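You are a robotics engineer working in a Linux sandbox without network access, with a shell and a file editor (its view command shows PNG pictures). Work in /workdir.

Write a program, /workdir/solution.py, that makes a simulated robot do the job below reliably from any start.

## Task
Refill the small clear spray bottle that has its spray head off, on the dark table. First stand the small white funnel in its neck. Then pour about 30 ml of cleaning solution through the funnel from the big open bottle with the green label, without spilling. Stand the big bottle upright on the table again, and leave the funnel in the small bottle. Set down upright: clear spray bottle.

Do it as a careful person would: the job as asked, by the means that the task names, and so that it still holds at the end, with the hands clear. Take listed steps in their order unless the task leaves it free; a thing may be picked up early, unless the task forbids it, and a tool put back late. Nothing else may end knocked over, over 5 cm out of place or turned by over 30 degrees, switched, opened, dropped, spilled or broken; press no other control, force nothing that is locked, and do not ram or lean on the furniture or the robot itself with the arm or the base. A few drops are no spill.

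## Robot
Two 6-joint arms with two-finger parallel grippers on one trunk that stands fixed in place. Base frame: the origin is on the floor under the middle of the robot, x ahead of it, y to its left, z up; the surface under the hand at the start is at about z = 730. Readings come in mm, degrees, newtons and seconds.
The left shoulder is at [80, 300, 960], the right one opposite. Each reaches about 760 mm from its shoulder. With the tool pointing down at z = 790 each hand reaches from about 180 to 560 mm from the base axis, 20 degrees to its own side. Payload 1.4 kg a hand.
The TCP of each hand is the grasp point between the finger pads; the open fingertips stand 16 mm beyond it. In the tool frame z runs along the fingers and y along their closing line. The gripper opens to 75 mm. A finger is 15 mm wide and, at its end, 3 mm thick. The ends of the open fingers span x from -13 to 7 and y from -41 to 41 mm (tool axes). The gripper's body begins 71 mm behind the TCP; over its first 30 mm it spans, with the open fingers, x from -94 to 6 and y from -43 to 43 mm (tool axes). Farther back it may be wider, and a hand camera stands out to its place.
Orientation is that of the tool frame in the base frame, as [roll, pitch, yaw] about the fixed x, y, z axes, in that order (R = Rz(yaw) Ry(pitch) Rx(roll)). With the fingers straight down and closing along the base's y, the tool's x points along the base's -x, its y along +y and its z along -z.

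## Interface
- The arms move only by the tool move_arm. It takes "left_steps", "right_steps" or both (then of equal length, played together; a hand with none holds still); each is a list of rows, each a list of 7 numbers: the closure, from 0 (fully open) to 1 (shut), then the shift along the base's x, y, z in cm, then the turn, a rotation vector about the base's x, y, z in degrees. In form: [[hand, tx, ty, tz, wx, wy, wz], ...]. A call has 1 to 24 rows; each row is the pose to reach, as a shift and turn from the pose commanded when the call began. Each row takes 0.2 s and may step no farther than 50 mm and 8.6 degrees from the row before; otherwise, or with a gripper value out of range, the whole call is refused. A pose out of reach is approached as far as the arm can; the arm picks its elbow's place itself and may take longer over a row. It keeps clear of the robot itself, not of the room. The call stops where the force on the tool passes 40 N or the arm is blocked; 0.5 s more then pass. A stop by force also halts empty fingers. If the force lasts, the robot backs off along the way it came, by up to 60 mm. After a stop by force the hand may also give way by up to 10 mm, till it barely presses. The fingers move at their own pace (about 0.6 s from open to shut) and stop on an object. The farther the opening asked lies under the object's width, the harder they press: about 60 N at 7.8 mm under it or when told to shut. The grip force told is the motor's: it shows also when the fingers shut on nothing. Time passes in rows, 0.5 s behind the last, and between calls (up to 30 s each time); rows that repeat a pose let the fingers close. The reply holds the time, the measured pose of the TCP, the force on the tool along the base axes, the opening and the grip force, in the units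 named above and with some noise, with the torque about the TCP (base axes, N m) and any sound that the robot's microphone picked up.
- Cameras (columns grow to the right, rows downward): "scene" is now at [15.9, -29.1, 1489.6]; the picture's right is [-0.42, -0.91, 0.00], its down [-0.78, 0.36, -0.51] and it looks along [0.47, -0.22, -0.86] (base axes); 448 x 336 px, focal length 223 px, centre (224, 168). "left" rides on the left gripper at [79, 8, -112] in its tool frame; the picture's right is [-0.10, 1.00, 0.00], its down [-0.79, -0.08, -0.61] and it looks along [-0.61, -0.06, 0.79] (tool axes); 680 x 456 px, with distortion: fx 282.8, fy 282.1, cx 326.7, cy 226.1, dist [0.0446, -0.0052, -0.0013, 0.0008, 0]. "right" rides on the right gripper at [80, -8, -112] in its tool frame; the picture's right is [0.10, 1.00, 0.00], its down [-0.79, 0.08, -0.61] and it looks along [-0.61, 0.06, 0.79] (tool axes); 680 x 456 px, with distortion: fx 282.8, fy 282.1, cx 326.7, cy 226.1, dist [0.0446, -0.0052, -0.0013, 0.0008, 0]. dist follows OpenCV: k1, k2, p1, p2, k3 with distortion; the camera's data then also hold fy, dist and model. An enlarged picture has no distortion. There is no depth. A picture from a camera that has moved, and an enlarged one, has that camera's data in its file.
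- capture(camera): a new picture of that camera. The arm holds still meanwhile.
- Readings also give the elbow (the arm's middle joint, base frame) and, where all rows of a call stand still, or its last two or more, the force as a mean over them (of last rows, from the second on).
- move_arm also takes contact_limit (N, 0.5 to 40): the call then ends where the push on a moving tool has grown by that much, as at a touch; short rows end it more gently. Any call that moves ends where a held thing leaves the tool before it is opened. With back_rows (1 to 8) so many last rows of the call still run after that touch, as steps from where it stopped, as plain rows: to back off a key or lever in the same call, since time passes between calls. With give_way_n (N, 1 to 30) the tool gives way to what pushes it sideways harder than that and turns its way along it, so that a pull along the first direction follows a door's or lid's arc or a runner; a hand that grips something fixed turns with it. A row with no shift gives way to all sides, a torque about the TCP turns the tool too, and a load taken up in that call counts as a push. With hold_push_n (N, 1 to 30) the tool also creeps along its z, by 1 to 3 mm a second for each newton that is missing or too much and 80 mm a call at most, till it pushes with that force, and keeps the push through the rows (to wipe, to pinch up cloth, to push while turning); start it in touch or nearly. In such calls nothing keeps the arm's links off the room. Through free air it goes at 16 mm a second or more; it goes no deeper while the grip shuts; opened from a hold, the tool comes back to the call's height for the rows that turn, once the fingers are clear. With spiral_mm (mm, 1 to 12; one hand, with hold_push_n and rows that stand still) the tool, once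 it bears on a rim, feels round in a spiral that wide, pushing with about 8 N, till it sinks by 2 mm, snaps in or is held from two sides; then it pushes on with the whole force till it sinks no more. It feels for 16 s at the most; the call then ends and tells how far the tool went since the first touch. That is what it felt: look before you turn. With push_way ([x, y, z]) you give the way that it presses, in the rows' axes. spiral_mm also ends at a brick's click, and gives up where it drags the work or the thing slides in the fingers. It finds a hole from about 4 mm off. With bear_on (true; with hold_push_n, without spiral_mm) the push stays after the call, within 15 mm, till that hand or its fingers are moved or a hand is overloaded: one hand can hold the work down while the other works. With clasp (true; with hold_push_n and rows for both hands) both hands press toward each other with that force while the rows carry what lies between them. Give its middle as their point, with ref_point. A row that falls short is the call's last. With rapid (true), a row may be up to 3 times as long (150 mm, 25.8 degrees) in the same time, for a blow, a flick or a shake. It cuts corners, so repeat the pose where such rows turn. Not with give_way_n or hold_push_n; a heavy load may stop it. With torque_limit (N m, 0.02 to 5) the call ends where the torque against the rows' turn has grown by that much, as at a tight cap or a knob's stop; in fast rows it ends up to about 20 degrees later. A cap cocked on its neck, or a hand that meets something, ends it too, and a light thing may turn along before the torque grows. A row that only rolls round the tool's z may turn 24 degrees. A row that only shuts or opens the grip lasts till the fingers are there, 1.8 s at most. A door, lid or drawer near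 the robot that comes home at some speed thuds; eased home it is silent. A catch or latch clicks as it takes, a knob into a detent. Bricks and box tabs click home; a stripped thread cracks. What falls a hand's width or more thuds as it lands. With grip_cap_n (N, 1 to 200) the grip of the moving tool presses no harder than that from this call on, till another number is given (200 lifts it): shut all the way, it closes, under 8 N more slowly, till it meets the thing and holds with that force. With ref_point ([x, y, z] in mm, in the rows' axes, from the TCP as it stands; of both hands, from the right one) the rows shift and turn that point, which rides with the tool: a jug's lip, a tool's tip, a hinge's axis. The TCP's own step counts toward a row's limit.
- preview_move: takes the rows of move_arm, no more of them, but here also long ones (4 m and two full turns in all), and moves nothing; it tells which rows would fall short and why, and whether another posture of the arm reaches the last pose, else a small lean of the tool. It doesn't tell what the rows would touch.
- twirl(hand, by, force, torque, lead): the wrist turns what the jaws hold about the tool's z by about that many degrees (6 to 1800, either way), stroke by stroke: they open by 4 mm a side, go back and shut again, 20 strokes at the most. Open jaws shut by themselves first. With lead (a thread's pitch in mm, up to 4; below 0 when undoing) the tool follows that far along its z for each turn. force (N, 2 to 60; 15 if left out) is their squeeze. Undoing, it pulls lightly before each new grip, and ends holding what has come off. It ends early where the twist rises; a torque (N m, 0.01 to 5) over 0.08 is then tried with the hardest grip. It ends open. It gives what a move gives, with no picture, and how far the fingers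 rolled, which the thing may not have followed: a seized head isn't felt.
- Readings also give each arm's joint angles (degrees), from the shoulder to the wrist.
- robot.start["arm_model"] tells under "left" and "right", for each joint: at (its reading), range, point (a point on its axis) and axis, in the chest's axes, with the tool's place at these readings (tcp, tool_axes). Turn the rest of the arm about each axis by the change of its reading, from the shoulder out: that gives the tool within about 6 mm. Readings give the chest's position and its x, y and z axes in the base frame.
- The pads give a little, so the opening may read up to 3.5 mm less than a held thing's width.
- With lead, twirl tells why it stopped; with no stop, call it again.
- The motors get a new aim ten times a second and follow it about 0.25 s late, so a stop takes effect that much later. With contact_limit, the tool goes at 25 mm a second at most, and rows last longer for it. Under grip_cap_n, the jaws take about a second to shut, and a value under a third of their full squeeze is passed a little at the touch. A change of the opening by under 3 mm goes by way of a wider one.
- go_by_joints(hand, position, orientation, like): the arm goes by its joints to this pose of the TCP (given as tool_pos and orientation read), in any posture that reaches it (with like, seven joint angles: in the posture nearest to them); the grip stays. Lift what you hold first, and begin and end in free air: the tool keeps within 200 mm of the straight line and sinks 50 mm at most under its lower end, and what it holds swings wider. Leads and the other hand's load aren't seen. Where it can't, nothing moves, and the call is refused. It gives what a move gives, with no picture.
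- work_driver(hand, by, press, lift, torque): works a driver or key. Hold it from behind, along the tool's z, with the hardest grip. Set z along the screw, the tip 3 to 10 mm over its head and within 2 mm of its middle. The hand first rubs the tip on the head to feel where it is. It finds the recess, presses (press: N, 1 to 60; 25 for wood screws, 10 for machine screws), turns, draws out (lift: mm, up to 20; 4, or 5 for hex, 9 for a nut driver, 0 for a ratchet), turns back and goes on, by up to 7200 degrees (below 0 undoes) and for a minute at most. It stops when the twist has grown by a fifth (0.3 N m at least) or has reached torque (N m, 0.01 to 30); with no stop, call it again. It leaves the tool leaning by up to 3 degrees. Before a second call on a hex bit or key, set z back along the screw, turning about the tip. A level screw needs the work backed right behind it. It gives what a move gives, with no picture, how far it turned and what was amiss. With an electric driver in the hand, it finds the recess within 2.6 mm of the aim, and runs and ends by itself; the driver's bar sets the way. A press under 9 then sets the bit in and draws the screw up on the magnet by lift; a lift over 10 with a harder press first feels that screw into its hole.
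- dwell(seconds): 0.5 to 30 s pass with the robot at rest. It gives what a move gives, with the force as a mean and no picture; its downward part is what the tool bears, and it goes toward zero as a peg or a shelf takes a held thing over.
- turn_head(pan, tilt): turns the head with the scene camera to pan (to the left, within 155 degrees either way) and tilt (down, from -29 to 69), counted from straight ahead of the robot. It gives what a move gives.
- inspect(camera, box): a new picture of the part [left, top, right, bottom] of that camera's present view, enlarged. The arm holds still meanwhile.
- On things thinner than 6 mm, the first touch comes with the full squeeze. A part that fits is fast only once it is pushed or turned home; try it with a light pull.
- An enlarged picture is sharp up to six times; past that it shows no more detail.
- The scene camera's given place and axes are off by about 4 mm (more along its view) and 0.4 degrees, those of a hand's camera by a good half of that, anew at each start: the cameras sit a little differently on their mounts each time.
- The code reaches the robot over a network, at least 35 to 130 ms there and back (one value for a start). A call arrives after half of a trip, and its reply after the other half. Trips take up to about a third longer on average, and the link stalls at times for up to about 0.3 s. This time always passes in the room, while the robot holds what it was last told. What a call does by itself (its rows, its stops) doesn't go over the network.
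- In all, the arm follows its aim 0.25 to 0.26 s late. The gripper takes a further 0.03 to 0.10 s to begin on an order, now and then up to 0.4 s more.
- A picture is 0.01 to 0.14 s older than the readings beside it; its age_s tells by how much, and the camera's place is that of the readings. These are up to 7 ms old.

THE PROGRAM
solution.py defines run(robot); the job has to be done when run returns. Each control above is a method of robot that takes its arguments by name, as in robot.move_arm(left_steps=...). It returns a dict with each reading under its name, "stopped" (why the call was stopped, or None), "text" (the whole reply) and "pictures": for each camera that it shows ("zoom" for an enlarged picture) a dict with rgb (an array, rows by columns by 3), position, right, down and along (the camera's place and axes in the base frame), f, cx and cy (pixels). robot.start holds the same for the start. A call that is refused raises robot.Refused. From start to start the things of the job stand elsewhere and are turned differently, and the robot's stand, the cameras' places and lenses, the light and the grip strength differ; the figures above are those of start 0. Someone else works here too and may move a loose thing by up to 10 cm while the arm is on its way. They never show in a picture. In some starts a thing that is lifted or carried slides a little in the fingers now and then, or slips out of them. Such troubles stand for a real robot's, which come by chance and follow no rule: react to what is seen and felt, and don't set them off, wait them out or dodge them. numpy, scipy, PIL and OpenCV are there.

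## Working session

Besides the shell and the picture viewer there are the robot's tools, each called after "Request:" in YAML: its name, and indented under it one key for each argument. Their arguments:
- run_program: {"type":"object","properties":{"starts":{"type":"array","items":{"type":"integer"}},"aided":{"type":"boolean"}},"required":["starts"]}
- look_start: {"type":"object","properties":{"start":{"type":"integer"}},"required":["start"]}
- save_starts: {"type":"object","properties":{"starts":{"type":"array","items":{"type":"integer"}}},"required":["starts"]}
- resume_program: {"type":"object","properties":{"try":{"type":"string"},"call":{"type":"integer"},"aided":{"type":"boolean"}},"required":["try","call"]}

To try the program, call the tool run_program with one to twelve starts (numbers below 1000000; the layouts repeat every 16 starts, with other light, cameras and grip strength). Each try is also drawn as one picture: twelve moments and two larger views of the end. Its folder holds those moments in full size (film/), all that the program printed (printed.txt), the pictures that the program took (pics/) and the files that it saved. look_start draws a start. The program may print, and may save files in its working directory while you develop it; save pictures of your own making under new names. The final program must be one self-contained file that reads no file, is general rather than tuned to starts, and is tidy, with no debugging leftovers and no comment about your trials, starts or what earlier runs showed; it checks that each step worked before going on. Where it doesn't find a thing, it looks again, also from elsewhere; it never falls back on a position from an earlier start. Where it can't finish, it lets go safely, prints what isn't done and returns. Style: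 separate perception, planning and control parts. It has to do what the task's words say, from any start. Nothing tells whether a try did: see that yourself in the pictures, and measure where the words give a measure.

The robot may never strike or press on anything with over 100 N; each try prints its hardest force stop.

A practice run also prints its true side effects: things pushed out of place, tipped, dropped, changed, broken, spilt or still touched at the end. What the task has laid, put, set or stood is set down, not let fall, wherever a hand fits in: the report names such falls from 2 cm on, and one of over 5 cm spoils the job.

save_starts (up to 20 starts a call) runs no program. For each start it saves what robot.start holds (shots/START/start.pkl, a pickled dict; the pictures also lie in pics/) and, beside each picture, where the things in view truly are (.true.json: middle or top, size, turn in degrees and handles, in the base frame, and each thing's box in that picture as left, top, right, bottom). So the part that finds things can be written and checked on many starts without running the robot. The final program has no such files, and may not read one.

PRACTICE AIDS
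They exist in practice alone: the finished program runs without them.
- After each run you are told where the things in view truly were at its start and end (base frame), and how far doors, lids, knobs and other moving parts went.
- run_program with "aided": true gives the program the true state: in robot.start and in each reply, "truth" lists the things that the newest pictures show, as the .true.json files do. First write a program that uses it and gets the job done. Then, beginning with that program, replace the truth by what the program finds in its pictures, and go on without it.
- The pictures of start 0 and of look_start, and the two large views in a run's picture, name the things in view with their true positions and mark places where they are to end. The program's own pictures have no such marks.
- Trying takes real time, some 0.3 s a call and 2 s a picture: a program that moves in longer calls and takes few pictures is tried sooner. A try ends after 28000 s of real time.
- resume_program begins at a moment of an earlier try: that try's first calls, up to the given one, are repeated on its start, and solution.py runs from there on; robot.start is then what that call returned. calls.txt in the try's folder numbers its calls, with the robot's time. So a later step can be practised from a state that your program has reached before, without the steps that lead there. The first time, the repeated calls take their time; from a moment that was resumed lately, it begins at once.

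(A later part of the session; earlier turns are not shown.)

```bash
cd /workdir; cat src/a_head.py src/b_fit.py
```

```text
"""Stand the funnel in the open spray bottle and pour 30 ml of solution through it.

Units are millimetres and degrees; places are in the robot's base frame.
The file has four parts: perception, planning, control and the job itself.
"""
from dataclasses import dataclass, replace

import cv2
import numpy as np
from scipy import ndimage
from scipy.spatial import cKDTree
from scipy.spatial.transform import Rotation

TABLE_Z = 730.0
UP = np.array([0.0, 0.0, 1.0])


def unit(v):
    v = np.asarray(v, float)
    return v / np.maximum(np.linalg.norm(v, axis=-1, keepdims=True), 1e-9)


def turn(vector):
    """Rotation matrix of a rotation vector."""
    return Rotation.from_rotvec(np.asarray(vector, float), degrees=True).as_matrix()


def turn_vector(matrix):
    return Rotation.from_matrix(matrix).as_rotvec(degrees=True)


def turn_between(a, b):
    """Rotation vector of the shortest turn that takes direction a to direction b."""
    return unit(np.cross(a, b)) * angle_between(a, b)


def angle_between(a, b):
    return float(np.degrees(np.arctan2(np.linalg.norm(np.cross(a, b)), np.dot(a, b))))


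def heading(yaw):
    return np.array([np.cos(np.radians(yaw)), np.sin(np.radians(yaw)), 0.0])


def yaw_of(v):
    return float(np.degrees(np.arctan2(v[1], v[0])))


def across(axis):
    """Two unit vectors square to an axis and to each other."""
    first = unit(np.cross(axis, np.eye(3)[np.argmin(np.abs(axis))]))
    return first, np.cross(axis, first)


@dataclass
class Pose:
    """A rigid frame: its origin and its axes (columns)."""
    p: np.ndarray
    R: np.ndarray

    def out(self, local):
        return np.asarray(local, float) @ self.R.T + self.p

    def into(self, point):
        return (np.asarray(point, float) - self.p) @ self.R

    def shifted(self, shift):
        return Pose(self.p + shift, self.R)

    def turned(self, vector, about):
        R = turn(vector)
        return Pose(about + R @ (self.p - about), R @ self.R)

    def near(self, other, distance, angle):
        return np.linalg.norm(self.p - other.p) < distance and np.linalg.norm(turn_vector(self.R @ other.R.T)) < angle

    def toward(self, other, part):
        return Pose(self.p + part * (other.p - self.p), turn(part * turn_vector(other.R @ self.R.T)) @ self.R)


@dataclass
class Place:
    """Where a round thing is: the middle of its foot and the way of its axis."""
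    foot: np.ndarray
    axis: np.ndarray

    def at(self, height):
        return self.foot + height * self.axis

    @property
    def upright(self):
        return self.axis[2] > 0.9

    def out_of(self, frame):
        return Place(frame.out(self.foot), frame.R @ self.axis)

    def into(self, frame):
        return Place(frame.into(self.foot), self.axis @ frame.R)


def standing(xy):
    return Place(np.array([xy[0], xy[1], TABLE_Z]), UP)


def tool_axes(yaw, pitch):
    """Axes of a tool that heads along yaw and points down by pitch, its fingers level."""
    return turn([0, 0, yaw]) @ turn([0, pitch - 90, 0]) @ np.diag([-1.0, 1.0, -1.0])


# ======================================================================================
# Perception
# ======================================================================================

class View:
    """An enlarged (and so undistorted) picture with its camera."""

    def __init__(self, picture):
        self.rgb = np.asarray(picture["rgb"], np.float32)
        self.size = self.rgb.shape[1::-1]
        axes = np.array([picture["right"], picture["down"], picture["along"]], float).T
        self.frame = Pose(np.array(picture["position"], float), Rotation.from_matrix(axes).as_matrix())
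        self.f = float(picture["f"])
        self.centre = np.array([picture["cx"], picture["cy"]], float) - 0.5
        self.hidden = np.zeros(self.rgb.shape[:2], np.uint8)
        self._tones = {}

    def project(self, points):
        local = self.frame.into(points)
        return self.centre + self.f * local[..., :2] / np.maximum(local[..., 2:], 1.0)

    def ray(self, pixels):
        flat = (np.asarray(pixels, float) - self.centre) / self.f
        return unit(np.concatenate([flat, np.ones_like(flat[..., :1])], -1) @ self.frame.R.T)

    def on_level(self, pixels, z):
        ray = self.ray(pixels)
        return self.frame.p + ray * ((z - self.frame.p[2]) / np.minimum(ray[..., 2:], -1e-3))

    def scale(self, point):
        """Pixels to the millimetre at a point."""
        return self.f / max(self.frame.into(point)[2], 1.0)

    def hide(self, points, margin=0.0):
        """Marks the hull of some points as covered by something else."""
        local = self.frame.into(points)
        points = points[local[:, 2] > 15]
        if len(points) > 2:
            hull = cv2.convexHull(np.clip(self.project(points), -2e4, 2e4).astype(np.int32))
            cv2.fillConvexPoly(self.hidden, hull, 1)
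            width = int(2 * margin * self.scale(points.mean(0)))
            if width > 0:
                cv2.polylines(self.hidden, [hull], True, 1, width)

    def hide_balls(self, centres, radii):
        for centre, radius in zip(centres, radii):
            way = centre - self.frame.p
            if self.frame.into(centre)[2] > radius + 15:
                self.hide(circle(centre, unit(way), radius, 16))

    def sees(self, pixels, border=2):
        inside = np.all((pixels >= border) & (pixels <= np.array(self.size) - 1 - border), -1)
        return inside & (sample(self.hidden, pixels, cv2.INTER_NEAREST) == 0)

    def tones(self, blur):
        """Log brightness and the green-to-red tint, in which the table is lowest."""
        if blur not in self._tones:
            logs = np.log(cv2.GaussianBlur(self.rgb, (0, 0), blur) + 12)
            self._tones[blur] = np.dstack([logs @ np.float32([0.25, 0.65, 0.1]), logs[..., 1] - logs[..., 0]])
        return self._tones[blur]


def joined(tiles, overview):
    """One view from rows of views that lie edge to edge, each brought to the overview's exposure."""
    def exposed(tile):
        low, high = np.round(overview.project(tile.frame.p + tile.ray([(0, 0), tile.size]) * 1000)).astype(int).clip(0)
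        return tile.rgb * np.median(overview.rgb[low[1]:high[1], low[0]:high[0]] + 1, (0, 1)) / np.median(tile.rgb + 1, (0, 1))

    view = tiles[0][0]
    view.rgb = np.vstack([np.hstack([exposed(tile) for tile in row]) for row in tiles]).astype(np.float32)
    view.size, view.hidden = view.rgb.shape[1::-1], np.zeros(view.rgb.shape[:2], np.uint8)
    return view


def sample(image, pixels, method=cv2.INTER_LINEAR):
    """Values of an image at an array of pixel places."""
    flat = np.asarray(pixels, np.float32).reshape(-1, 2)
    padded = np.pad(flat, ((0, 1024 - len(flat) % 1024), (0, 0))).reshape(-1, 1024, 2)
    values = cv2.remap(image, padded, None, method, borderMode=cv2.BORDER_REPLICATE)
    return values.reshape(-1, *image.shape[2:])[:len(flat)].reshape(np.shape(pixels)[:-1] + image.shape[2:])


def circle(centre, axis, radius, count):
    first, second = across(axis)
    angles = np.linspace(0, 2 * np.pi, count, endpoint=False)[:, None]
    return centre + radius * (np.cos(angles) * first + np.sin(angles) * second)


def bottle_profile(radius, heel, shoulder, neck_radius, neck_foot):
    """(radius, height) along a bottle's body: round heel, straight wall, round shoulder."""
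    angles = np.radians(np.linspace(0, 90, 9))
    foot = np.c_[radius - heel + heel * np.sin(angles), heel - heel * np.cos(angles)][::2]
    top = np.c_[neck_radius + (radius - neck_radius) * np.cos(angles), shoulder + (neck_foot - shoulder) * np.sin(angles)]
    return np.vstack([foot, top])


class Shape:
    """A round thing as convex parts from its foot up; seen from above, a part hides those below it.

    A part is a profile of (radius, height) and the rings that show on it.
    A ring with a radius below zero is lighter outside than inside.
    """

    def __init__(self, name, *parts):
        self.name = name
        self.parts = [(np.array(profile, float), rings) for profile, rings in parts]
        self.profile = np.vstack([profile for profile, _ in self.parts])
        self.radius, self.height = self.profile.max(0)

    def surface(self, place, profile=None, count=12):
        profile = self.profile if profile is None else np.asarray(profile, float)
        spokes = circle(0, place.axis, 1, count)
        return (place.foot + profile[:, None, :1] * spokes + profile[:, None, 1:] * place.axis).reshape(-1, 3)

    def loop(self, view, place, profile):
        """The closed border of a convex piece in a view, as points and as pixels."""
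        points = self.surface(place, profile, 72)
        pixels = view.project(points)
        hull = cv2.convexHull(pixels.astype(np.float32), returnPoints=False)[:, 0]
        return points[np.r_[hull, hull[0]]], pixels[np.r_[hull, hull[0]]]

    def outline(self, view, place, count=160):
        """Points of the edges that the thing shows in a view, with their outward normals there."""
        borders = [self.loop(view, place, profile) for profile, _ in self.parts]
        loops = [(index, None, *border) for index, border in enumerate(borders)]
        loops += [(index, ring, *self.loop(view, place, [ring])) for index, (_, rings) in enumerate(self.parts) for ring in rings]
        step = sum(np.linalg.norm(np.diff(loop[3], axis=0), axis=1).sum() for loop in loops) / count
        margin = 0.5 * view.scale(place.foot)
        all_points, all_normals = [], []
        for index, ring, points, pixels in loops:
            sides = np.diff(pixels, axis=0)
            run = np.r_[0, np.cumsum(np.linalg.norm(sides, axis=1))]
            marks = np.arange(0, run[-1], max(step, 1e-3))
            side = np.searchsorted(run, marks, "right") - 1
            part = ((marks - run[side]) / np.maximum(run[side + 1] - run[side], 1e-9))[:, None]
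            spots = points[side] * (1 - part) + points[side + 1] * part
            normals = unit(sides[side][:, ::-1] * [1, -1]) * (np.sign(ring[0]) if ring else 1)
            keep = np.abs(depth_inside(borders[index][1], view.project(spots))) > (margin if ring else -1)
            for _, border in borders[index + 1:]:
                keep &= depth_inside(border, view.project(spots)) < -margin
            all_points.append(spots[keep])
            all_normals.append(normals[keep])
        return np.vstack(all_points), np.vstack(all_normals)

    def hide(self, view, place, margin=1.0):
        for profile, _ in self.parts:
            view.hide(self.surface(place, profile, 24), margin)


def hide_nearer(view, things, place):
    """Marks as covered those of some (shape, place) that are nearer to the camera than a place."""
    for shape, other in things:
        if np.linalg.norm(other.foot - view.frame.p) < np.linalg.norm(place.foot - view.frame.p):
            shape.hide(view, other, 2.0)


def depth_inside(border, points):
    """How far flat points lie inside a closed convex border (below zero outside)."""
    normals = unit(np.diff(border, axis=0)[:, ::-1] * [1, -1])
    return np.min(np.sum(border[:-1] * normals, 1) - points @ normals.T, axis=-1)


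SEAT = 68.0  # height of the funnel's tip in the spray bottle
SMALL_BODY = (bottle_profile(19.15, 5, 68, 8.7, 80), [(18.2, 1.2), (-14.9, 1.0)])
CONE = np.array([(5.8, 24), (25.7, 53.2), (26.15, 60)])

FUNNEL = Shape("funnel", ([(5.2, 0), (5.8, 24)], []), (CONE, [(26.3, 60)]))
SMALL = Shape("spray bottle", SMALL_BODY, ([(9.9, 80.7), (9.1, 91.5), (8.7, 94)], []))
READY = Shape("spray bottle with the funnel", SMALL_BODY, (CONE + [0, SEAT], [(26.3, 60 + SEAT)]))
READY_BOTTLE, READY_FUNNEL = Shape("bottle's body", READY.parts[0]), Shape("funnel's cone", READY.parts[1])
FILLED_BOTTLE = Shape("filled bottle's body", (SMALL_BODY[0], []))  # liquid hides the rings of the foot
BIG = Shape("solution bottle", (bottle_profile(32, 5.7, 118.2, 10.5, 139.5), []), ([(11.9, 140.5), (11, 153), (10.35, 155.5)], []))
CAPPED = Shape("capped bottle", (bottle_profile(16, 3, 69, 8.5, 78), [(15, 1.5)]), ([(10.5, 80), (10.5, 93), (5.5, 113)], []))


class Fingertips:
    """The outer edges of both fingers as the hand's own camera sees them, to be fitted like a shape."""

    name, height = "fingertips", 0.0
    EDGE = [(1.7, 16.0), (2.7, 14.6), (3.5, 11.8), (5.0, 3.2), (7.4, -10.0)]

    def __init__(self, tool, opening):
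        edge = np.array(self.EDGE)
        marks = np.interp(np.arange(30), [0, 4, 8, 18, 29], np.arange(5))
        y, z = (np.interp(marks, np.arange(5), column) for column in edge.T)
        self.points = np.vstack([tool.out(np.c_[np.full(30, 5.0), side * (opening / 2 + y), z]) for side in (-1, 1)])
        self.place = Place(self.points.mean(0), UP)

    def outline(self, view, place, count=None):
        points = self.points + place.foot - self.place.foot
        edges = view.project(points).reshape(2, -1, 2)
        normals = unit(np.gradient(edges, axis=1)[..., ::-1] * [1, -1])
        inward = np.sign(np.sum(normals[:, -1] * (edges[::-1, -1] - edges[:, -1]), 1))
        return points, (normals * inward[:, None, None]).reshape(-1, 2)


def edge_strength(tones, slope, blur):
    """How much a change of tones, per pixel outward, looks like a thing's border: 0 to 1.

    The things are lighter than the table and darker than the walls.
    """
    bright, tint = -slope[..., 0] * blur, -slope[..., 1] * blur
    step = np.maximum(bright, -bright * np.clip(2 * tones[..., 0] - 8.9, 0.5, 1.2)) + 1.5 * np.clip(tint, -0.005, 0.03)
    step = np.maximum(step, 0)
    return step ** 2 / (step ** 2 + 0.045 ** 2), step


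EDGE_WAYS = np.array([heading(yaw)[:2] for yaw in range(0, 360, 20)], np.float32)
UNSEEN = 0.3


def edge_maps(view, shrink, spread):
    """For each way that a border may face, how much each pixel of a shrunk view looks like one."""
    tones = cv2.resize(view.tones(0.8 / shrink), None, fx=shrink, fy=shrink, interpolation=cv2.INTER_AREA)
    slopes = np.stack(np.gradient(tones, axis=(1, 0)), -1)
    free = cv2.resize(view.hidden, tones.shape[1::-1], interpolation=cv2.INTER_NEAREST) == 0
    maps = [cv2.dilate(edge_strength(tones, slopes @ way, 1.0)[0], np.ones((spread, spread))) for way in EDGE_WAYS]
    return np.where(free, maps, np.float32(UNSEEN))


def search(view, shape, guess, reach, distances=(1.0,)):
    """Slides a thing's outline over a view, up to reach from a guess. Returns the best place."""
    middle = guess.at(shape.height / 2)
    shrink = min(1.0, 1.1 / view.scale(middle))
    span = int(reach * view.scale(middle) * shrink) + 1
    maps = np.pad(edge_maps(view, shrink, 2), ((0, 0), (2 * span,) * 2, (2 * span,) * 2), constant_values=UNSEEN)
    best = (-1.0, guess)
    for distance in distances:
        place = Place(guess.foot + (distance - 1) * (middle - view.frame.p), guess.axis)
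        points, normals = shape.outline(view, place, 110)
        pixels = np.round((view.project(points) + 0.5) * shrink).astype(int) + span
        total = np.zeros((2 * span + 1, 2 * span + 1), np.float32)
        for (u, v), way in zip(pixels, np.argmax(normals @ EDGE_WAYS.T, 1)):
            window = maps[way, max(v, 0):v + 2 * span + 1, max(u, 0):u + 2 * span + 1]
            total += window if window.shape == total.shape and min(u, v) >= 0 else UNSEEN
        v, u = np.unravel_index(np.argmax(total), total.shape)
        if total[v, u] / len(points) > best[0]:
            shift = np.array([u - span, v - span, 0]) / shrink / view.scale(place.at(shape.height / 2))
            best = (total[v, u] / len(points), Place(place.foot + view.frame.R @ shift, guess.axis))
    return best[1]


@dataclass
class Sighting:
    """A fitted place, the share of the outline in sight and the share of that found as edges."""
    place: Place
    seen: float
    match: float

    @property
    def good(self):
        return self.seen > 0.25 and self.match > 0.5


def locate(view, shape, guess, reach):
    """Finds a thing that lies within reach of a guess and leans a few degrees from it at most."""
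    count = int(reach / np.linalg.norm(guess.at(shape.height / 2) - view.frame.p) / 0.035)
    start = search(view, shape, guess, reach, 1 + 0.03 * np.arange(-count, count + 1))
    sightings = [fit(view, shape, place, guess, max(reach / 2, 5), 4, loose) for place, loose in ((start, 2.0), (start, 5.0), (guess, 4.0))]
    return judged(view, shape, max(sightings, key=lambda sighting: sighting.match))


def fit_apart(view, ready):
    """Sightings of the spray bottle and of the funnel, which may lean in its neck, from their common place."""
    hidden, view.hidden = view.hidden, view.hidden.copy()
    funnel = fit(view, READY_FUNNEL, ready, ready, 3, 5, loose=3.0)
    READY_FUNNEL.hide(view, funnel.place)
    bottle = fit(view, READY_BOTTLE, ready, ready, 3, 2, loose=1.5)
    if bottle.match < 0.75:
        bottle = fit(view, FILLED_BOTTLE, ready, ready, 3, 2, loose=1.5)
    view.hidden = hidden
    return bottle, funnel


def judged(view, shape, sighting):
    """A sighting whose match allows for a funnel that leans in the neck."""
    if shape is not READY:
        return sighting
    return replace(sighting, match=max(sighting.match, np.mean([part.match for part in fit_apart(view, sighting.place)])))


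def fit(view, shape, start, prior, shift_sd, tilt_sd, loose=2.5):
    """Moves a thing's outline from start onto the edges of a view, held weakly to a prior place."""
    place = start
    stiffness = 1 / np.r_[np.broadcast_to(shift_sd, 3), np.radians([tilt_sd] * 3)] ** 2
    scale = view.scale(start.at(shape.height / 2))
    seen = match = 0.0
    for width in np.r_[np.geomspace(max(loose * scale, 1.5), 1.0, 9), 0.8, 0.8]:
        points, normals = shape.outline(view, place)
        pixels = view.project(points)
        keep = view.sees(pixels)
        seen = keep.mean()
        if keep.sum() < 15:
            return Sighting(place, seen, 0.0)
        points, normals, pixels = points[keep], normals[keep], pixels[keep]
        offsets, strength = edges_along(view, pixels, normals, width)
        likely = strength * np.exp(-0.5 * (offsets / width) ** 2)
        chosen = np.argmax(likely, 1)[:, None]
        miss = np.take_along_axis(offsets, chosen, 1)[:, 0]
        weight = np.take_along_axis(likely, chosen, 1)[:, 0]
        match = float(np.mean(np.max(np.minimum(2 * strength, 1) * (np.abs(offsets) < max(1.0, 0.35 * scale)), 1)))
        local = view.frame.into(points)
        pull = np.c_[normals, -np.sum(normals * local[:, :2], 1) / local[:, 2]] * (view.f / local[:, 2:])
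        pull = pull @ view.frame.R.T
        middle = place.at(shape.height / 2)
        jacobian = np.c_[pull, np.cross(points - middle, pull)]
        weight = weight / (1.5 * width) ** 2
        back = np.r_[prior.at(shape.height / 2) - middle, np.cross(place.axis, prior.axis)]
        step = np.linalg.solve((jacobian.T * weight) @ jacobian + np.diag(stiffness),
                               jacobian.T @ (weight * miss) + stiffness * back)
        axis = turn(np.degrees(step[3:])) @ place.axis
        place = Place(middle + step[:3] - axis * shape.height / 2, axis)
    return Sighting(place, float(seen), match)


def edges_along(view, pixels, normals, width):
    """Edges on lines through pixels along normals: their offsets and strengths (0 between edges)."""
    blur = 0.8 if width < 3 else 1.6
    steps = np.arange(-np.ceil(2.5 * width) - 2, np.ceil(2.5 * width) + 3)
    sideways = normals[:, ::-1] * [1, -1]
    lines = pixels[:, None] + steps[:, None] * normals[:, None]
    tones = sum(sample(view.tones(blur), lines + side * sideways[:, None]) for side in (-1.5, 0, 1.5)) / 3
    strength, step = edge_strength(tones, np.gradient(tones, axis=1), blur + 0.4)
    step = step * np.exp(tones[..., 0])
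    before, here, after = step[:, :-2], step[:, 1:-1], step[:, 2:]
    peak = (here >= before) & (here > after) & view.sees(lines[:, 1:-1], 0)
    offsets = steps[1:-1] + np.clip(0.5 * (before - after) / np.minimum(before - 2 * here + after, -1e-9), -0.5, 0.5)
    return offsets, strength[:, 1:-1] * peak
```

```bash
cd /workdir; cat src/c_survey.py src/f_ctl.py
```

```text
def closed_hull(points):
    hull = cv2.approxPolyDP(cv2.convexHull(np.asarray(points, np.float32)), 6.0, True)
    hull = cv2.convexHull(hull)[:, 0].astype(float)
    return np.vstack([hull, hull[:1]])


def table_outline(overview):
    """The closed border (x, y) of the dark table top as far as it shows."""
    bright = overview.tones(1.0)[..., 0]
    free = overview.hidden == 0
    dark_level, light_level = np.percentile(bright[free], [12, 92])
    dark = ndimage.binary_opening((bright < 0.62 * dark_level + 0.38 * light_level) & free, iterations=3)
    labels, _ = ndimage.label(dark)
    rows, columns = np.nonzero(labels == 1 + np.argmax(np.bincount(labels[dark], minlength=2)[1:]))
    return closed_hull(overview.on_level(np.c_[columns, rows], TABLE_Z)[:, :2])


def scan_table(view, maps, shape, places, count):
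    """The best few places for a thing within 20 mm of some places on the table."""
    steps = np.arange(-20, 20, 2.5)
    shifts = np.stack(np.meshgrid(steps, steps, [0.0]), -1).reshape(-1, 3)
    found = []
    for place in places:
        points, normals = shape.outline(view, place, 80)
        pixels = np.round(view.project(points + shifts[:, None])).astype(int)
        u, v = np.clip(pixels, 0, np.array(view.size) - 1).transpose(2, 0, 1)
        scores = maps[np.argmax(normals @ EDGE_WAYS.T, 1), v, u].mean(1)
        found.append((scores.max(), Place(place.foot + shifts[np.argmax(scores)], place.axis)))
    best = []
    for _, place in sorted(found, key=lambda pair: -pair[0]):
        if len(best) < count and all(np.linalg.norm(place.foot - other.foot) > 15 for other in best):
            best.append(place)
    return best


def lying(xy, yaw):
    """The place of a funnel that lies on its side, its middle over xy and its mouth toward yaw."""
    axis = turn([0, 0, yaw]) @ turn([0, 69.5, 0]) @ UP
    return Place(np.array([xy[0], xy[1], TABLE_Z + 15.5]) - 30 * axis, axis)


def lying_funnel(view, maps, spots):
    """The best sighting of a funnel on its side near some spots."""
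    places = scan_table(view, maps, FUNNEL, [lying(spot, yaw) for spot in spots for yaw in range(0, 360, 20)], 6)
    sightings = [fit(view, FUNNEL, place, place, [5, 5, 2], 8, 3.0) for place in places]
    return max((sighting for sighting in sightings if sighting.seen > 0.45), key=lambda sighting: sighting.match, default=None)


def with_one_funnel(view, trials):
    """Drops the trials that go against the better guess: the funnel stands in the spray bottle, or it doesn't."""
    cones = [fit_apart(view, sighting.place)[1] for shape, sighting in trials if shape is READY and sighting.match > 0.45]
    on_table = max((sighting.match for shape, sighting in trials if shape is FUNNEL), default=0)
    seated = any(cone.good and cone.match > max(on_table, 0.6) for cone in cones)
    return [trial for trial in trials if trial[0] not in ((FUNNEL, SMALL) if seated else (READY,))]


def things_on_table(view, spots, shapes):
    """(shape, place) of what is near some spots. The best matches are taken first and hide what is behind them."""
    maps = edge_maps(view, 1.0, 3)
    rows, columns = np.nonzero(maps.max(0)[::4, ::4] > 0.75)
    edges = view.on_level(4 * np.c_[columns, rows], TABLE_Z + 40)[:, :2]
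    spots = [spot for spot in spots if np.sum(np.linalg.norm(edges - spot, axis=1) < 55) > 3]
    trials = with_one_funnel(view, [
        (shape, fit(view, shape, place, place, [5, 5, 2], 1.0, 2.0)) for shape in shapes
        for place in scan_table(view, maps, shape, map(standing, spots), 6 if shape is CAPPED else 3)])
    if max((sighting.match for shape, sighting in trials if shape is FUNNEL), default=1) < 0.8:
        on_side = lying_funnel(view, maps, spots)
        trials += [(FUNNEL, on_side)] if on_side else []
    things, robot_hides = [], view.hidden
    for shape, first in sorted(trials, key=lambda trial: -trial[1].match * min(trial[1].seen + 0.3, 1)):
        foot, view.hidden = first.place.foot, robot_hides.copy()
        taken = any(np.linalg.norm(place.foot - foot) < 22 or other is shape is not CAPPED for other, place in things)
        if taken or first.match < 0.45:
            continue
        hide_nearer(view, things, first.place)
        sighting = judged(view, shape, fit(view, shape, first.place, first.place, [5, 5, 2], 1.0, 1.0))
        if sighting.seen > 0.45 and sighting.match > 0.6:
            things.append((shape, sighting.place))
    for shape, place in things:
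        shape.hide(view, place, 2.0)
    return [(shape, standing(place.foot) if place.upright else lying(place.at(30), yaw_of(place.axis))) for shape, place in things]


def litter(view, table):
    """Spots (x, y) where something light or coloured lies on the table."""
    tones = view.tones(1.5)[::3, ::3]
    plain = ndimage.median_filter(tones[::4, ::4], (13, 13, 1))
    odd = tones - cv2.resize(plain, tones.shape[1::-1])
    rows, columns = np.nonzero(((odd[..., 0] > 0.7) | (np.abs(odd[..., 1]) > 0.3)) & (view.hidden[::3, ::3] == 0))
    spots = view.on_level(3 * np.c_[columns, rows], TABLE_Z + 12)[:, :2]
    cells, counts = np.unique(np.round(spots[depth_inside(table, spots) > 12] / 14), axis=0, return_counts=True)
    return 14 * cells[counts > 3]


@dataclass
class Scene:
    """The table's border, what is on it as (shape, place), and spots of low litter."""
    table: np.ndarray
    things: list
    litter: np.ndarray

    def place_of(self, shape):
        return next((place for other, place in self.things if other is shape), None)

    def without(self, *shapes):
        return Scene(self.table, [thing for thing in self.things if thing[0] not in shapes], self.litter)

    def including(self, shape, place):
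        return Scene(self.table, self.without(shape).things + [(shape, place)], self.litter)


def read_scene(view, table, shapes):
    """What a large view shows on the table."""
    spots = np.stack(np.meshgrid(np.arange(130, 950, 40.0), np.arange(-900, 901, 40.0)), -1).reshape(-1, 2)
    in_view = view.sees(view.project(np.c_[spots, np.full(len(spots), TABLE_Z + 40)]))
    things = things_on_table(view, spots[in_view & (depth_inside(table, spots) > -60)], (*shapes, CAPPED))
    return Scene(table, things, litter(view, table))


class Gauge:
    """Reads the level in the spray bottle: the far edge of what has turned yellow since a first view."""

    HEIGHTS = np.arange(-6, 72, 0.25)
    RADIUS = 16.3
    FAINTEST = 0.028  # least change of the green-to-blue tint that counts as liquid

    def __init__(self, view, place):
        away = unit(np.cross(np.cross(place.axis, place.foot - view.frame.p), place.axis))
        spokes = turn(np.arange(-39, 40, 3)[:, None] * place.axis) @ away
        self.points = place.foot + self.RADIUS * spokes + self.HEIGHTS[:, None, None] * place.axis
        self.first = self.yellow(view)

    def yellow(self, view):
        logs = np.log(sample(cv2.GaussianBlur(view.rgb, (0, 0), 1), view.project(self.points)) + 8)
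        return logs[..., 1] - logs[..., 2]

    def level(self, view):
        """The level in mm, or 0 where no new liquid shows."""
        change = np.median(self.yellow(view) - self.first, axis=1)
        gain = np.cumsum(change - self.FAINTEST)
        if gain.max() < 8 * self.FAINTEST:
            return 0.0
        top = np.argmax(gain)
        half = max(0.5 * np.median(change[max(top - 60, 0):top + 1]), self.FAINTEST)
        return float(self.HEIGHTS[np.argmax(np.cumsum(change - half))])


# ======================================================================================
# Control
# ======================================================================================

class Trouble(Exception):
    """A step didn't work out."""
    attempts = 1  # how many of the job's attempts it uses up


class Impasse(Trouble):
    """No way on can be seen, and trying again is unlikely to find one."""
    attempts = 4


# How far each joint's command has to lead before friction lets the joint move,
# and how far the joint gives to a torque (degrees to the newton metre).
FRICTION_LEAD = np.array([0.19, 0.48, 0.38, 0.30, 0.24, 0.21])
COMPLIANCE = np.array([0.8, 0.8, 0.8, 7.3, 7.3, 7.3])
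SWINGS = (-50, -30, -14, 14, 30, 50)  # by which a held thing may have turned between the pads


class Camera:
    """Takes enlarged pictures of a place; frame() tells where the camera is."""

    def __init__(self, rig, name):
        picture = rig.robot.start["pictures"][name]
        self.rig, self.name, self.lens = rig, name, View(picture)
        self.bend = picture.get("dist", [0.0])[0]

    def frame(self):
        return self.lens.frame

    def pixels(self, points):
        local = self.frame().into(points)
        flat = local[:, :2] / np.maximum(local[:, 2:], 1.0)
        return self.lens.centre + self.lens.f * flat * (1 + self.bend * np.minimum(np.sum(flat ** 2, 1, keepdims=True), 3))

    def picture(self, box):
        box = [int(round(edge)) for edge in box]
        return self.placed(View(self.rig.robot.inspect(camera=self.name, box=box)["pictures"]["zoom"]))

    def zoom(self, points=None, margin=0.0):
        """A picture of some points and a margin round them, or of the whole view."""
        size = np.array(self.lens.size, float)
        middle, half = size / 2, size / 2
        if points is not None:
            pixels = self.pixels(points)
            low, high = np.clip(pixels.min(0), 0, size), np.clip(pixels.max(0), 0, size)
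            margin *= self.lens.f / max(self.frame().into(points.mean(0))[2], 60)
            half = size * np.clip(((high - low + 2 * margin) / size).max(), 1 / 6, 1) / 2
            middle = np.clip((low + high) / 2, half, size - half)
        return self.rig.masked(self.picture((*(middle - half), *(middle + half))), self.name)

    def panorama(self, points, overview):
        """One large picture of some points, joined from pictures enlarged four times."""
        size = np.array(self.lens.size)
        tile, pixels = size // 4, np.clip(self.pixels(points), 0, size)
        counts = np.clip(np.ceil(np.ptp(pixels, axis=0) / tile), 1, 4).astype(int)
        corner = np.clip((pixels.min(0) + pixels.max(0) - counts * tile) // 2, 0, size - counts * tile)
        corners = [[corner + tile * (column, row) for column in range(counts[0])] for row in range(counts[1])]
        tiles = [[self.picture((*low, *(low + tile))) for low in row] for row in corners]
        return self.rig.masked(joined(tiles, overview), self.name)

    def sight(self, shape, guess, reach, others=()):
        """Where a thing is that should be within reach of a guess; others are (shape, place) of what may hide it."""
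        for _ in range(2):
            view = self.zoom(shape.surface(guess), 0.8 * reach + 3)
            hide_nearer(view, others, guess)
            sighting = locate(view, shape, guess, reach)
            if sighting.good:
                return sighting.place
            reach += 20
        raise Trouble(f"the {shape.name} isn't where it was")

    def placed(self, view):
        self.lens.frame = view.frame
        return view


class HandCamera(Camera):
    def __init__(self, rig, hand):
        super().__init__(rig, hand.side)
        self.hand, self.calibrated = hand, False
        self.mount = Pose(hand.pose.into(self.lens.frame.p), hand.pose.R.T @ self.lens.frame.R)

    def frame(self):
        return Pose(self.hand.pose.out(self.mount.p), self.hand.pose.R @ self.mount.R)

    def placed(self, view):
        view.frame = self.frame()
        return view

    def calibrate(self):
        """Corrects the camera's place on the hand by where it sees the fingertips."""
        tips = Fingertips(self.hand.pose, self.hand.opening)
        view = self.zoom(tips.points, 12)
        view.hidden[:] = 0
        sighting = fit(view, tips, search(view, tips, tips.place, 7), tips.place, 2.0, 0.001, loose=1.5)
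        if sighting.match > 0.6:
            self.mount = self.mount.shifted((tips.place.foot - sighting.place.foot) @ self.hand.pose.R)
            self.calibrated = True


@dataclass
class Load:
    """A held thing: its place in the tool's frame and its weight in N.

    It goes back to its origin by the poses of way_back, the last first, and by the posture above.
    """
    shape: Shape
    held: Place
    origin: Place
    above: np.ndarray
    way_back: tuple = ()
    weight: float = 0.0


class Hand:
    """One arm and its gripper. Commands lead each joint by its friction and by its sag under a load."""

    def __init__(self, rig, side):
        self.rig, self.side = rig, side
        self.arm = Arm(rig.robot.start, side)
        self.read(rig.robot.start)
        self.aim, self.command = self.pose, self.joints
        self.leads = np.array([-FRICTION_LEAD, FRICTION_LEAD])
        self.closure = 0.0
        self.load = None
        self.camera = HandCamera(rig, self)

    def read(self, reply):
        self.pose = Pose(np.array(reply[f"{self.side}_tool_pos"], float),
                         Rotation.from_euler("xyz", reply[f"{self.side}_orientation"], degrees=True).as_matrix())
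        rounded = np.array(reply[f"{self.side}_joint angles"], float)[JOINTS]
        self.joints = self.arm.solve([self.pose], rounded)[0][0]
        self.opening = float(reply[f"{self.side}_opening"])
        self.grip_force = float(reply[f"{self.side}_grip_force"])
        self.force = np.array(reply[f"{self.side}_wrist_force"], float)

    def send(self, poses, closures=None, **options):
        """Plays one row for each pose. Returns why the call stopped, or None."""
        if not poses[0].near(self.aim, 45, 8):
            self.send([self.aim.toward(poses[0], part) for part in np.linspace(0, 1, 13)[1:]])
        closures = [self.closure] * len(poses) if closures is None else closures
        rows = [[float(value) for value in (closure, *(pose.p - self.aim.p) / 10, *turn_vector(pose.R @ self.aim.R.T))]
                for pose, closure in zip(poses, closures)]
        reply = self.rig.take(self.rig.robot.move_arm(**{f"{self.side}_steps": rows}, **options))
        self.closure = closures[-1]
        stop = reply["stopped"] or ("out of reach" if "out of reach" in reply["text"] else None)
        if stop:
            self.aim, self.command = self.pose, self.joints
        else:
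            self.aim = poses[-1]
        return stop

    def sag(self, path):
        """How far the held thing's weight bends each joint in some postures."""
        if self.load is None:
            return np.zeros_like(path)
        p, R, pivots, axes = self.arm.chain(path)
        lever = (p + R @ self.load.held.at(0.35 * self.load.shape.height))[:, None] - pivots
        return COMPLIANCE * np.sum(np.cross(lever / 1000, -self.load.weight * UP) * axes, -1)

    def play(self, path, learn=True):
        """One call through a few postures. With learn, the leads are corrected by how it ended."""
        start, anchor, way, commands = self.joints, self.joints, np.zeros(6), [self.command]
        for joints, sag in zip(path, self.sag(path)):
            moving = np.abs(joints - anchor) > 0.06
            way, anchor = np.where(moving, np.sign(joints - anchor), way), np.where(moving, joints, anchor)
            led = np.clip(anchor + np.where(way > 0, self.leads[1], self.leads[0]) - sag, *(self.arm.limits + [0.3, -0.3]).T)
            commands.append(np.where(way != 0, led, commands[-1]))
        stop = self.send(self.arm.poses(commands[1:]))
        lag = anchor - self.joints
        if stop:
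            raise Trouble(f"the {self.side} arm was held up: {stop}")
        self.command = commands[-1]
        if np.abs(lag).max() > 5:
            raise Trouble(f"the {self.side} arm lags behind")
        if learn:
            concerned = np.array([way < 0, way > 0]) | (np.abs(anchor - start) > 3)
            self.leads += np.where(concerned & (np.abs(lag) > 0.08), np.clip(0.6 * lag, -1.0, 1.0), 0)

    def follow(self, path, speed=150.0, learn=True):
        """Goes along a path of joint angles, easing in and out; speed is the hand's, in mm/s."""
        path = np.vstack([self.joints, path])
        p, R = self.arm.chain(path)[:2]
        steps = np.maximum(np.linalg.norm(np.diff(p, axis=0), axis=1),
                           6 * np.linalg.norm(turn_vector(R[1:] @ R[:-1].transpose(0, 2, 1)), axis=1))
        bends = np.abs(np.diff(path, axis=0)).max(1) * np.interp(self.arm.slack(path[1:]), (10, 40), (8, 2.5))
        run = np.r_[0, np.cumsum(np.maximum(steps, bends) + 1e-6)]
        rows = run[-1] / (0.2 * min(speed, 170))
        calls = int(rows / 18) + 1
        count = min(int(np.ceil(1.2 * rows / calls)) + 1, 24)
        pace = np.minimum(np.minimum(np.arange(count) + 1, count - np.arange(count) - 0.5), 3.0)
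        for call in range(calls):
            marks = (call + np.cumsum(pace) / pace.sum()) * run[-1] / calls
            self.play(np.array([np.interp(marks, run, column) for column in path.T]).T, learn)

    def go(self, pose, speed=60.0, learn=True):
        """Goes straight to a pose, or nearly to one that is just out of reach."""
        path = straight(self.arm, [self.pose, self.arm.within_reach(pose, self.joints)], self.joints)
        if path is None:
            raise Trouble(f"the {self.side} arm can't reach {np.round(pose.p)}")
        self.follow(path[1:], speed, learn)

    def creep(self, shift):
        """Goes on by a few millimetres. A joint that keeps its way keeps its lead, so the hand doesn't jerk."""
        step = self.arm.solve([self.pose.shifted(shift)], self.joints)[0][0] - self.joints
        onward = step * (self.command - self.joints - self.leads.mean(0)) > 0
        turned_back = self.joints + step + 0.8 * np.where(step > 0, self.leads[1], self.leads[0])
        command = np.where(onward, self.command + step, np.where(np.abs(step) > 0.04, turned_back, self.command))
        commands, self.command = np.linspace(self.command, command, 4)[1:], command
        stop = self.send(self.arm.poses(commands))
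        if stop:
            raise Trouble(f"the {self.side} arm was held up: {stop}")

    def set_opening(self, opening, rows=2, force=None):
        closures = np.linspace(self.closure, np.clip(1 - opening / FULL_OPENING, 0, 1), rows + 1)[1:]
        options = {} if force is None else {"grip_cap_n": force}
        return self.send([self.aim] * rows, list(closures), **options)

    def load_place(self):
        return self.load.held.out_of(self.pose)

    def holds(self):
        return self.load is not None and self.opening > 2 * self.load.shape.radius - 8

    def check_load(self, view=None, strict=True):
        """Looks how the held thing lies in the fingers now. Returns its place. Unless strict, it need only be felt."""
        shape, guess = self.load.shape, self.load_place()
        view = view or self.camera.zoom(shape.surface(guess), 10)
        sightings = [fit(view, shape, guess, guess, 4, 6, loose) for loose in (2.5, 8.0)]
        if max(sighting.match for sighting in sightings) < 0.65:
            swung = [self.load.held.out_of(self.pose.turned(angle * self.pose.R[:, 1], self.pose.p)) for angle in SWINGS]
            sightings += [fit(view, shape, place, place, 6, 8, 8.0) for place in swung]
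        sighting = max(sightings, key=lambda fitted: fitted.match * min(fitted.seen / sightings[0].seen if sightings[0].seen else 1, 1))
        if not self.holds() or (strict and not sighting.good):
            raise Trouble(f"the {shape.name} isn't in the fingers as it should be")
        if sighting.good:
            self.load.held = sighting.place.into(self.pose)
        return self.load_place()

    def notice_slide(self):
        """Takes a new place of the held thing only where its top has clearly moved."""
        held, top = self.load.held, self.load.shape.height
        self.check_load(strict=False)
        if np.linalg.norm(self.load.held.at(top) - held.at(top)) < 3.0:
            self.load.held = held

    def drift(self, pose, vertical):
        """How far things will seem to shift on the way to a pose, as the hand leans by as much as the vertical seems to."""
        way = pose.p - self.pose.p
        return turn(turn_between(vertical, UP)) @ way - way

    def pose_for(self, place):
        """The tool's pose that brings the held thing to a place."""
        now = self.load_place()
        return self.pose.turned(turn_between(now.axis, place.axis), now.foot).shifted(place.foot - now.foot)


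class Rig:
    """The robot: two hands and the head's camera."""

    def __init__(self, robot):
        self.robot, self.time = robot, 0.0
        self.hands = {side: Hand(self, side) for side in ("left", "right")}
        self.head = Camera(self, "scene")

    def take(self, reply):
        for hand in self.hands.values():
            hand.read(reply)
        self.time = float(reply["t"])
        return reply

    def wait(self, seconds):
        self.take(self.robot.dwell(seconds=seconds))

    def other(self, hand):
        return self.hands[OTHER[hand.side]]

    def turn_head(self, pan, tilt):
        self.take(self.robot.turn_head(pan=float(pan), tilt=float(tilt)))
        return self.head.zoom()

    def masked(self, view, camera):
        """Marks what the robot itself hides in a view."""
        view.hide(np.array([[x, y, z] for x, y, z in np.stack(np.meshgrid(*np.transpose(BEAM)), -1).reshape(-1, 3)]))
        for hand in self.hands.values():
            margin = 1.5 if camera == hand.side else 6.0
            for hull in finger_hulls(hand.opening):
                view.hide(hand.pose.out(hull), margin)
            if camera != hand.side:
                centres, radii = hand.arm.balls(hand.joints, hand_balls(hand.opening))
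                view.hide_balls(centres[0][radii > 11.9], radii[radii > 11.9] + margin)
        return view
```

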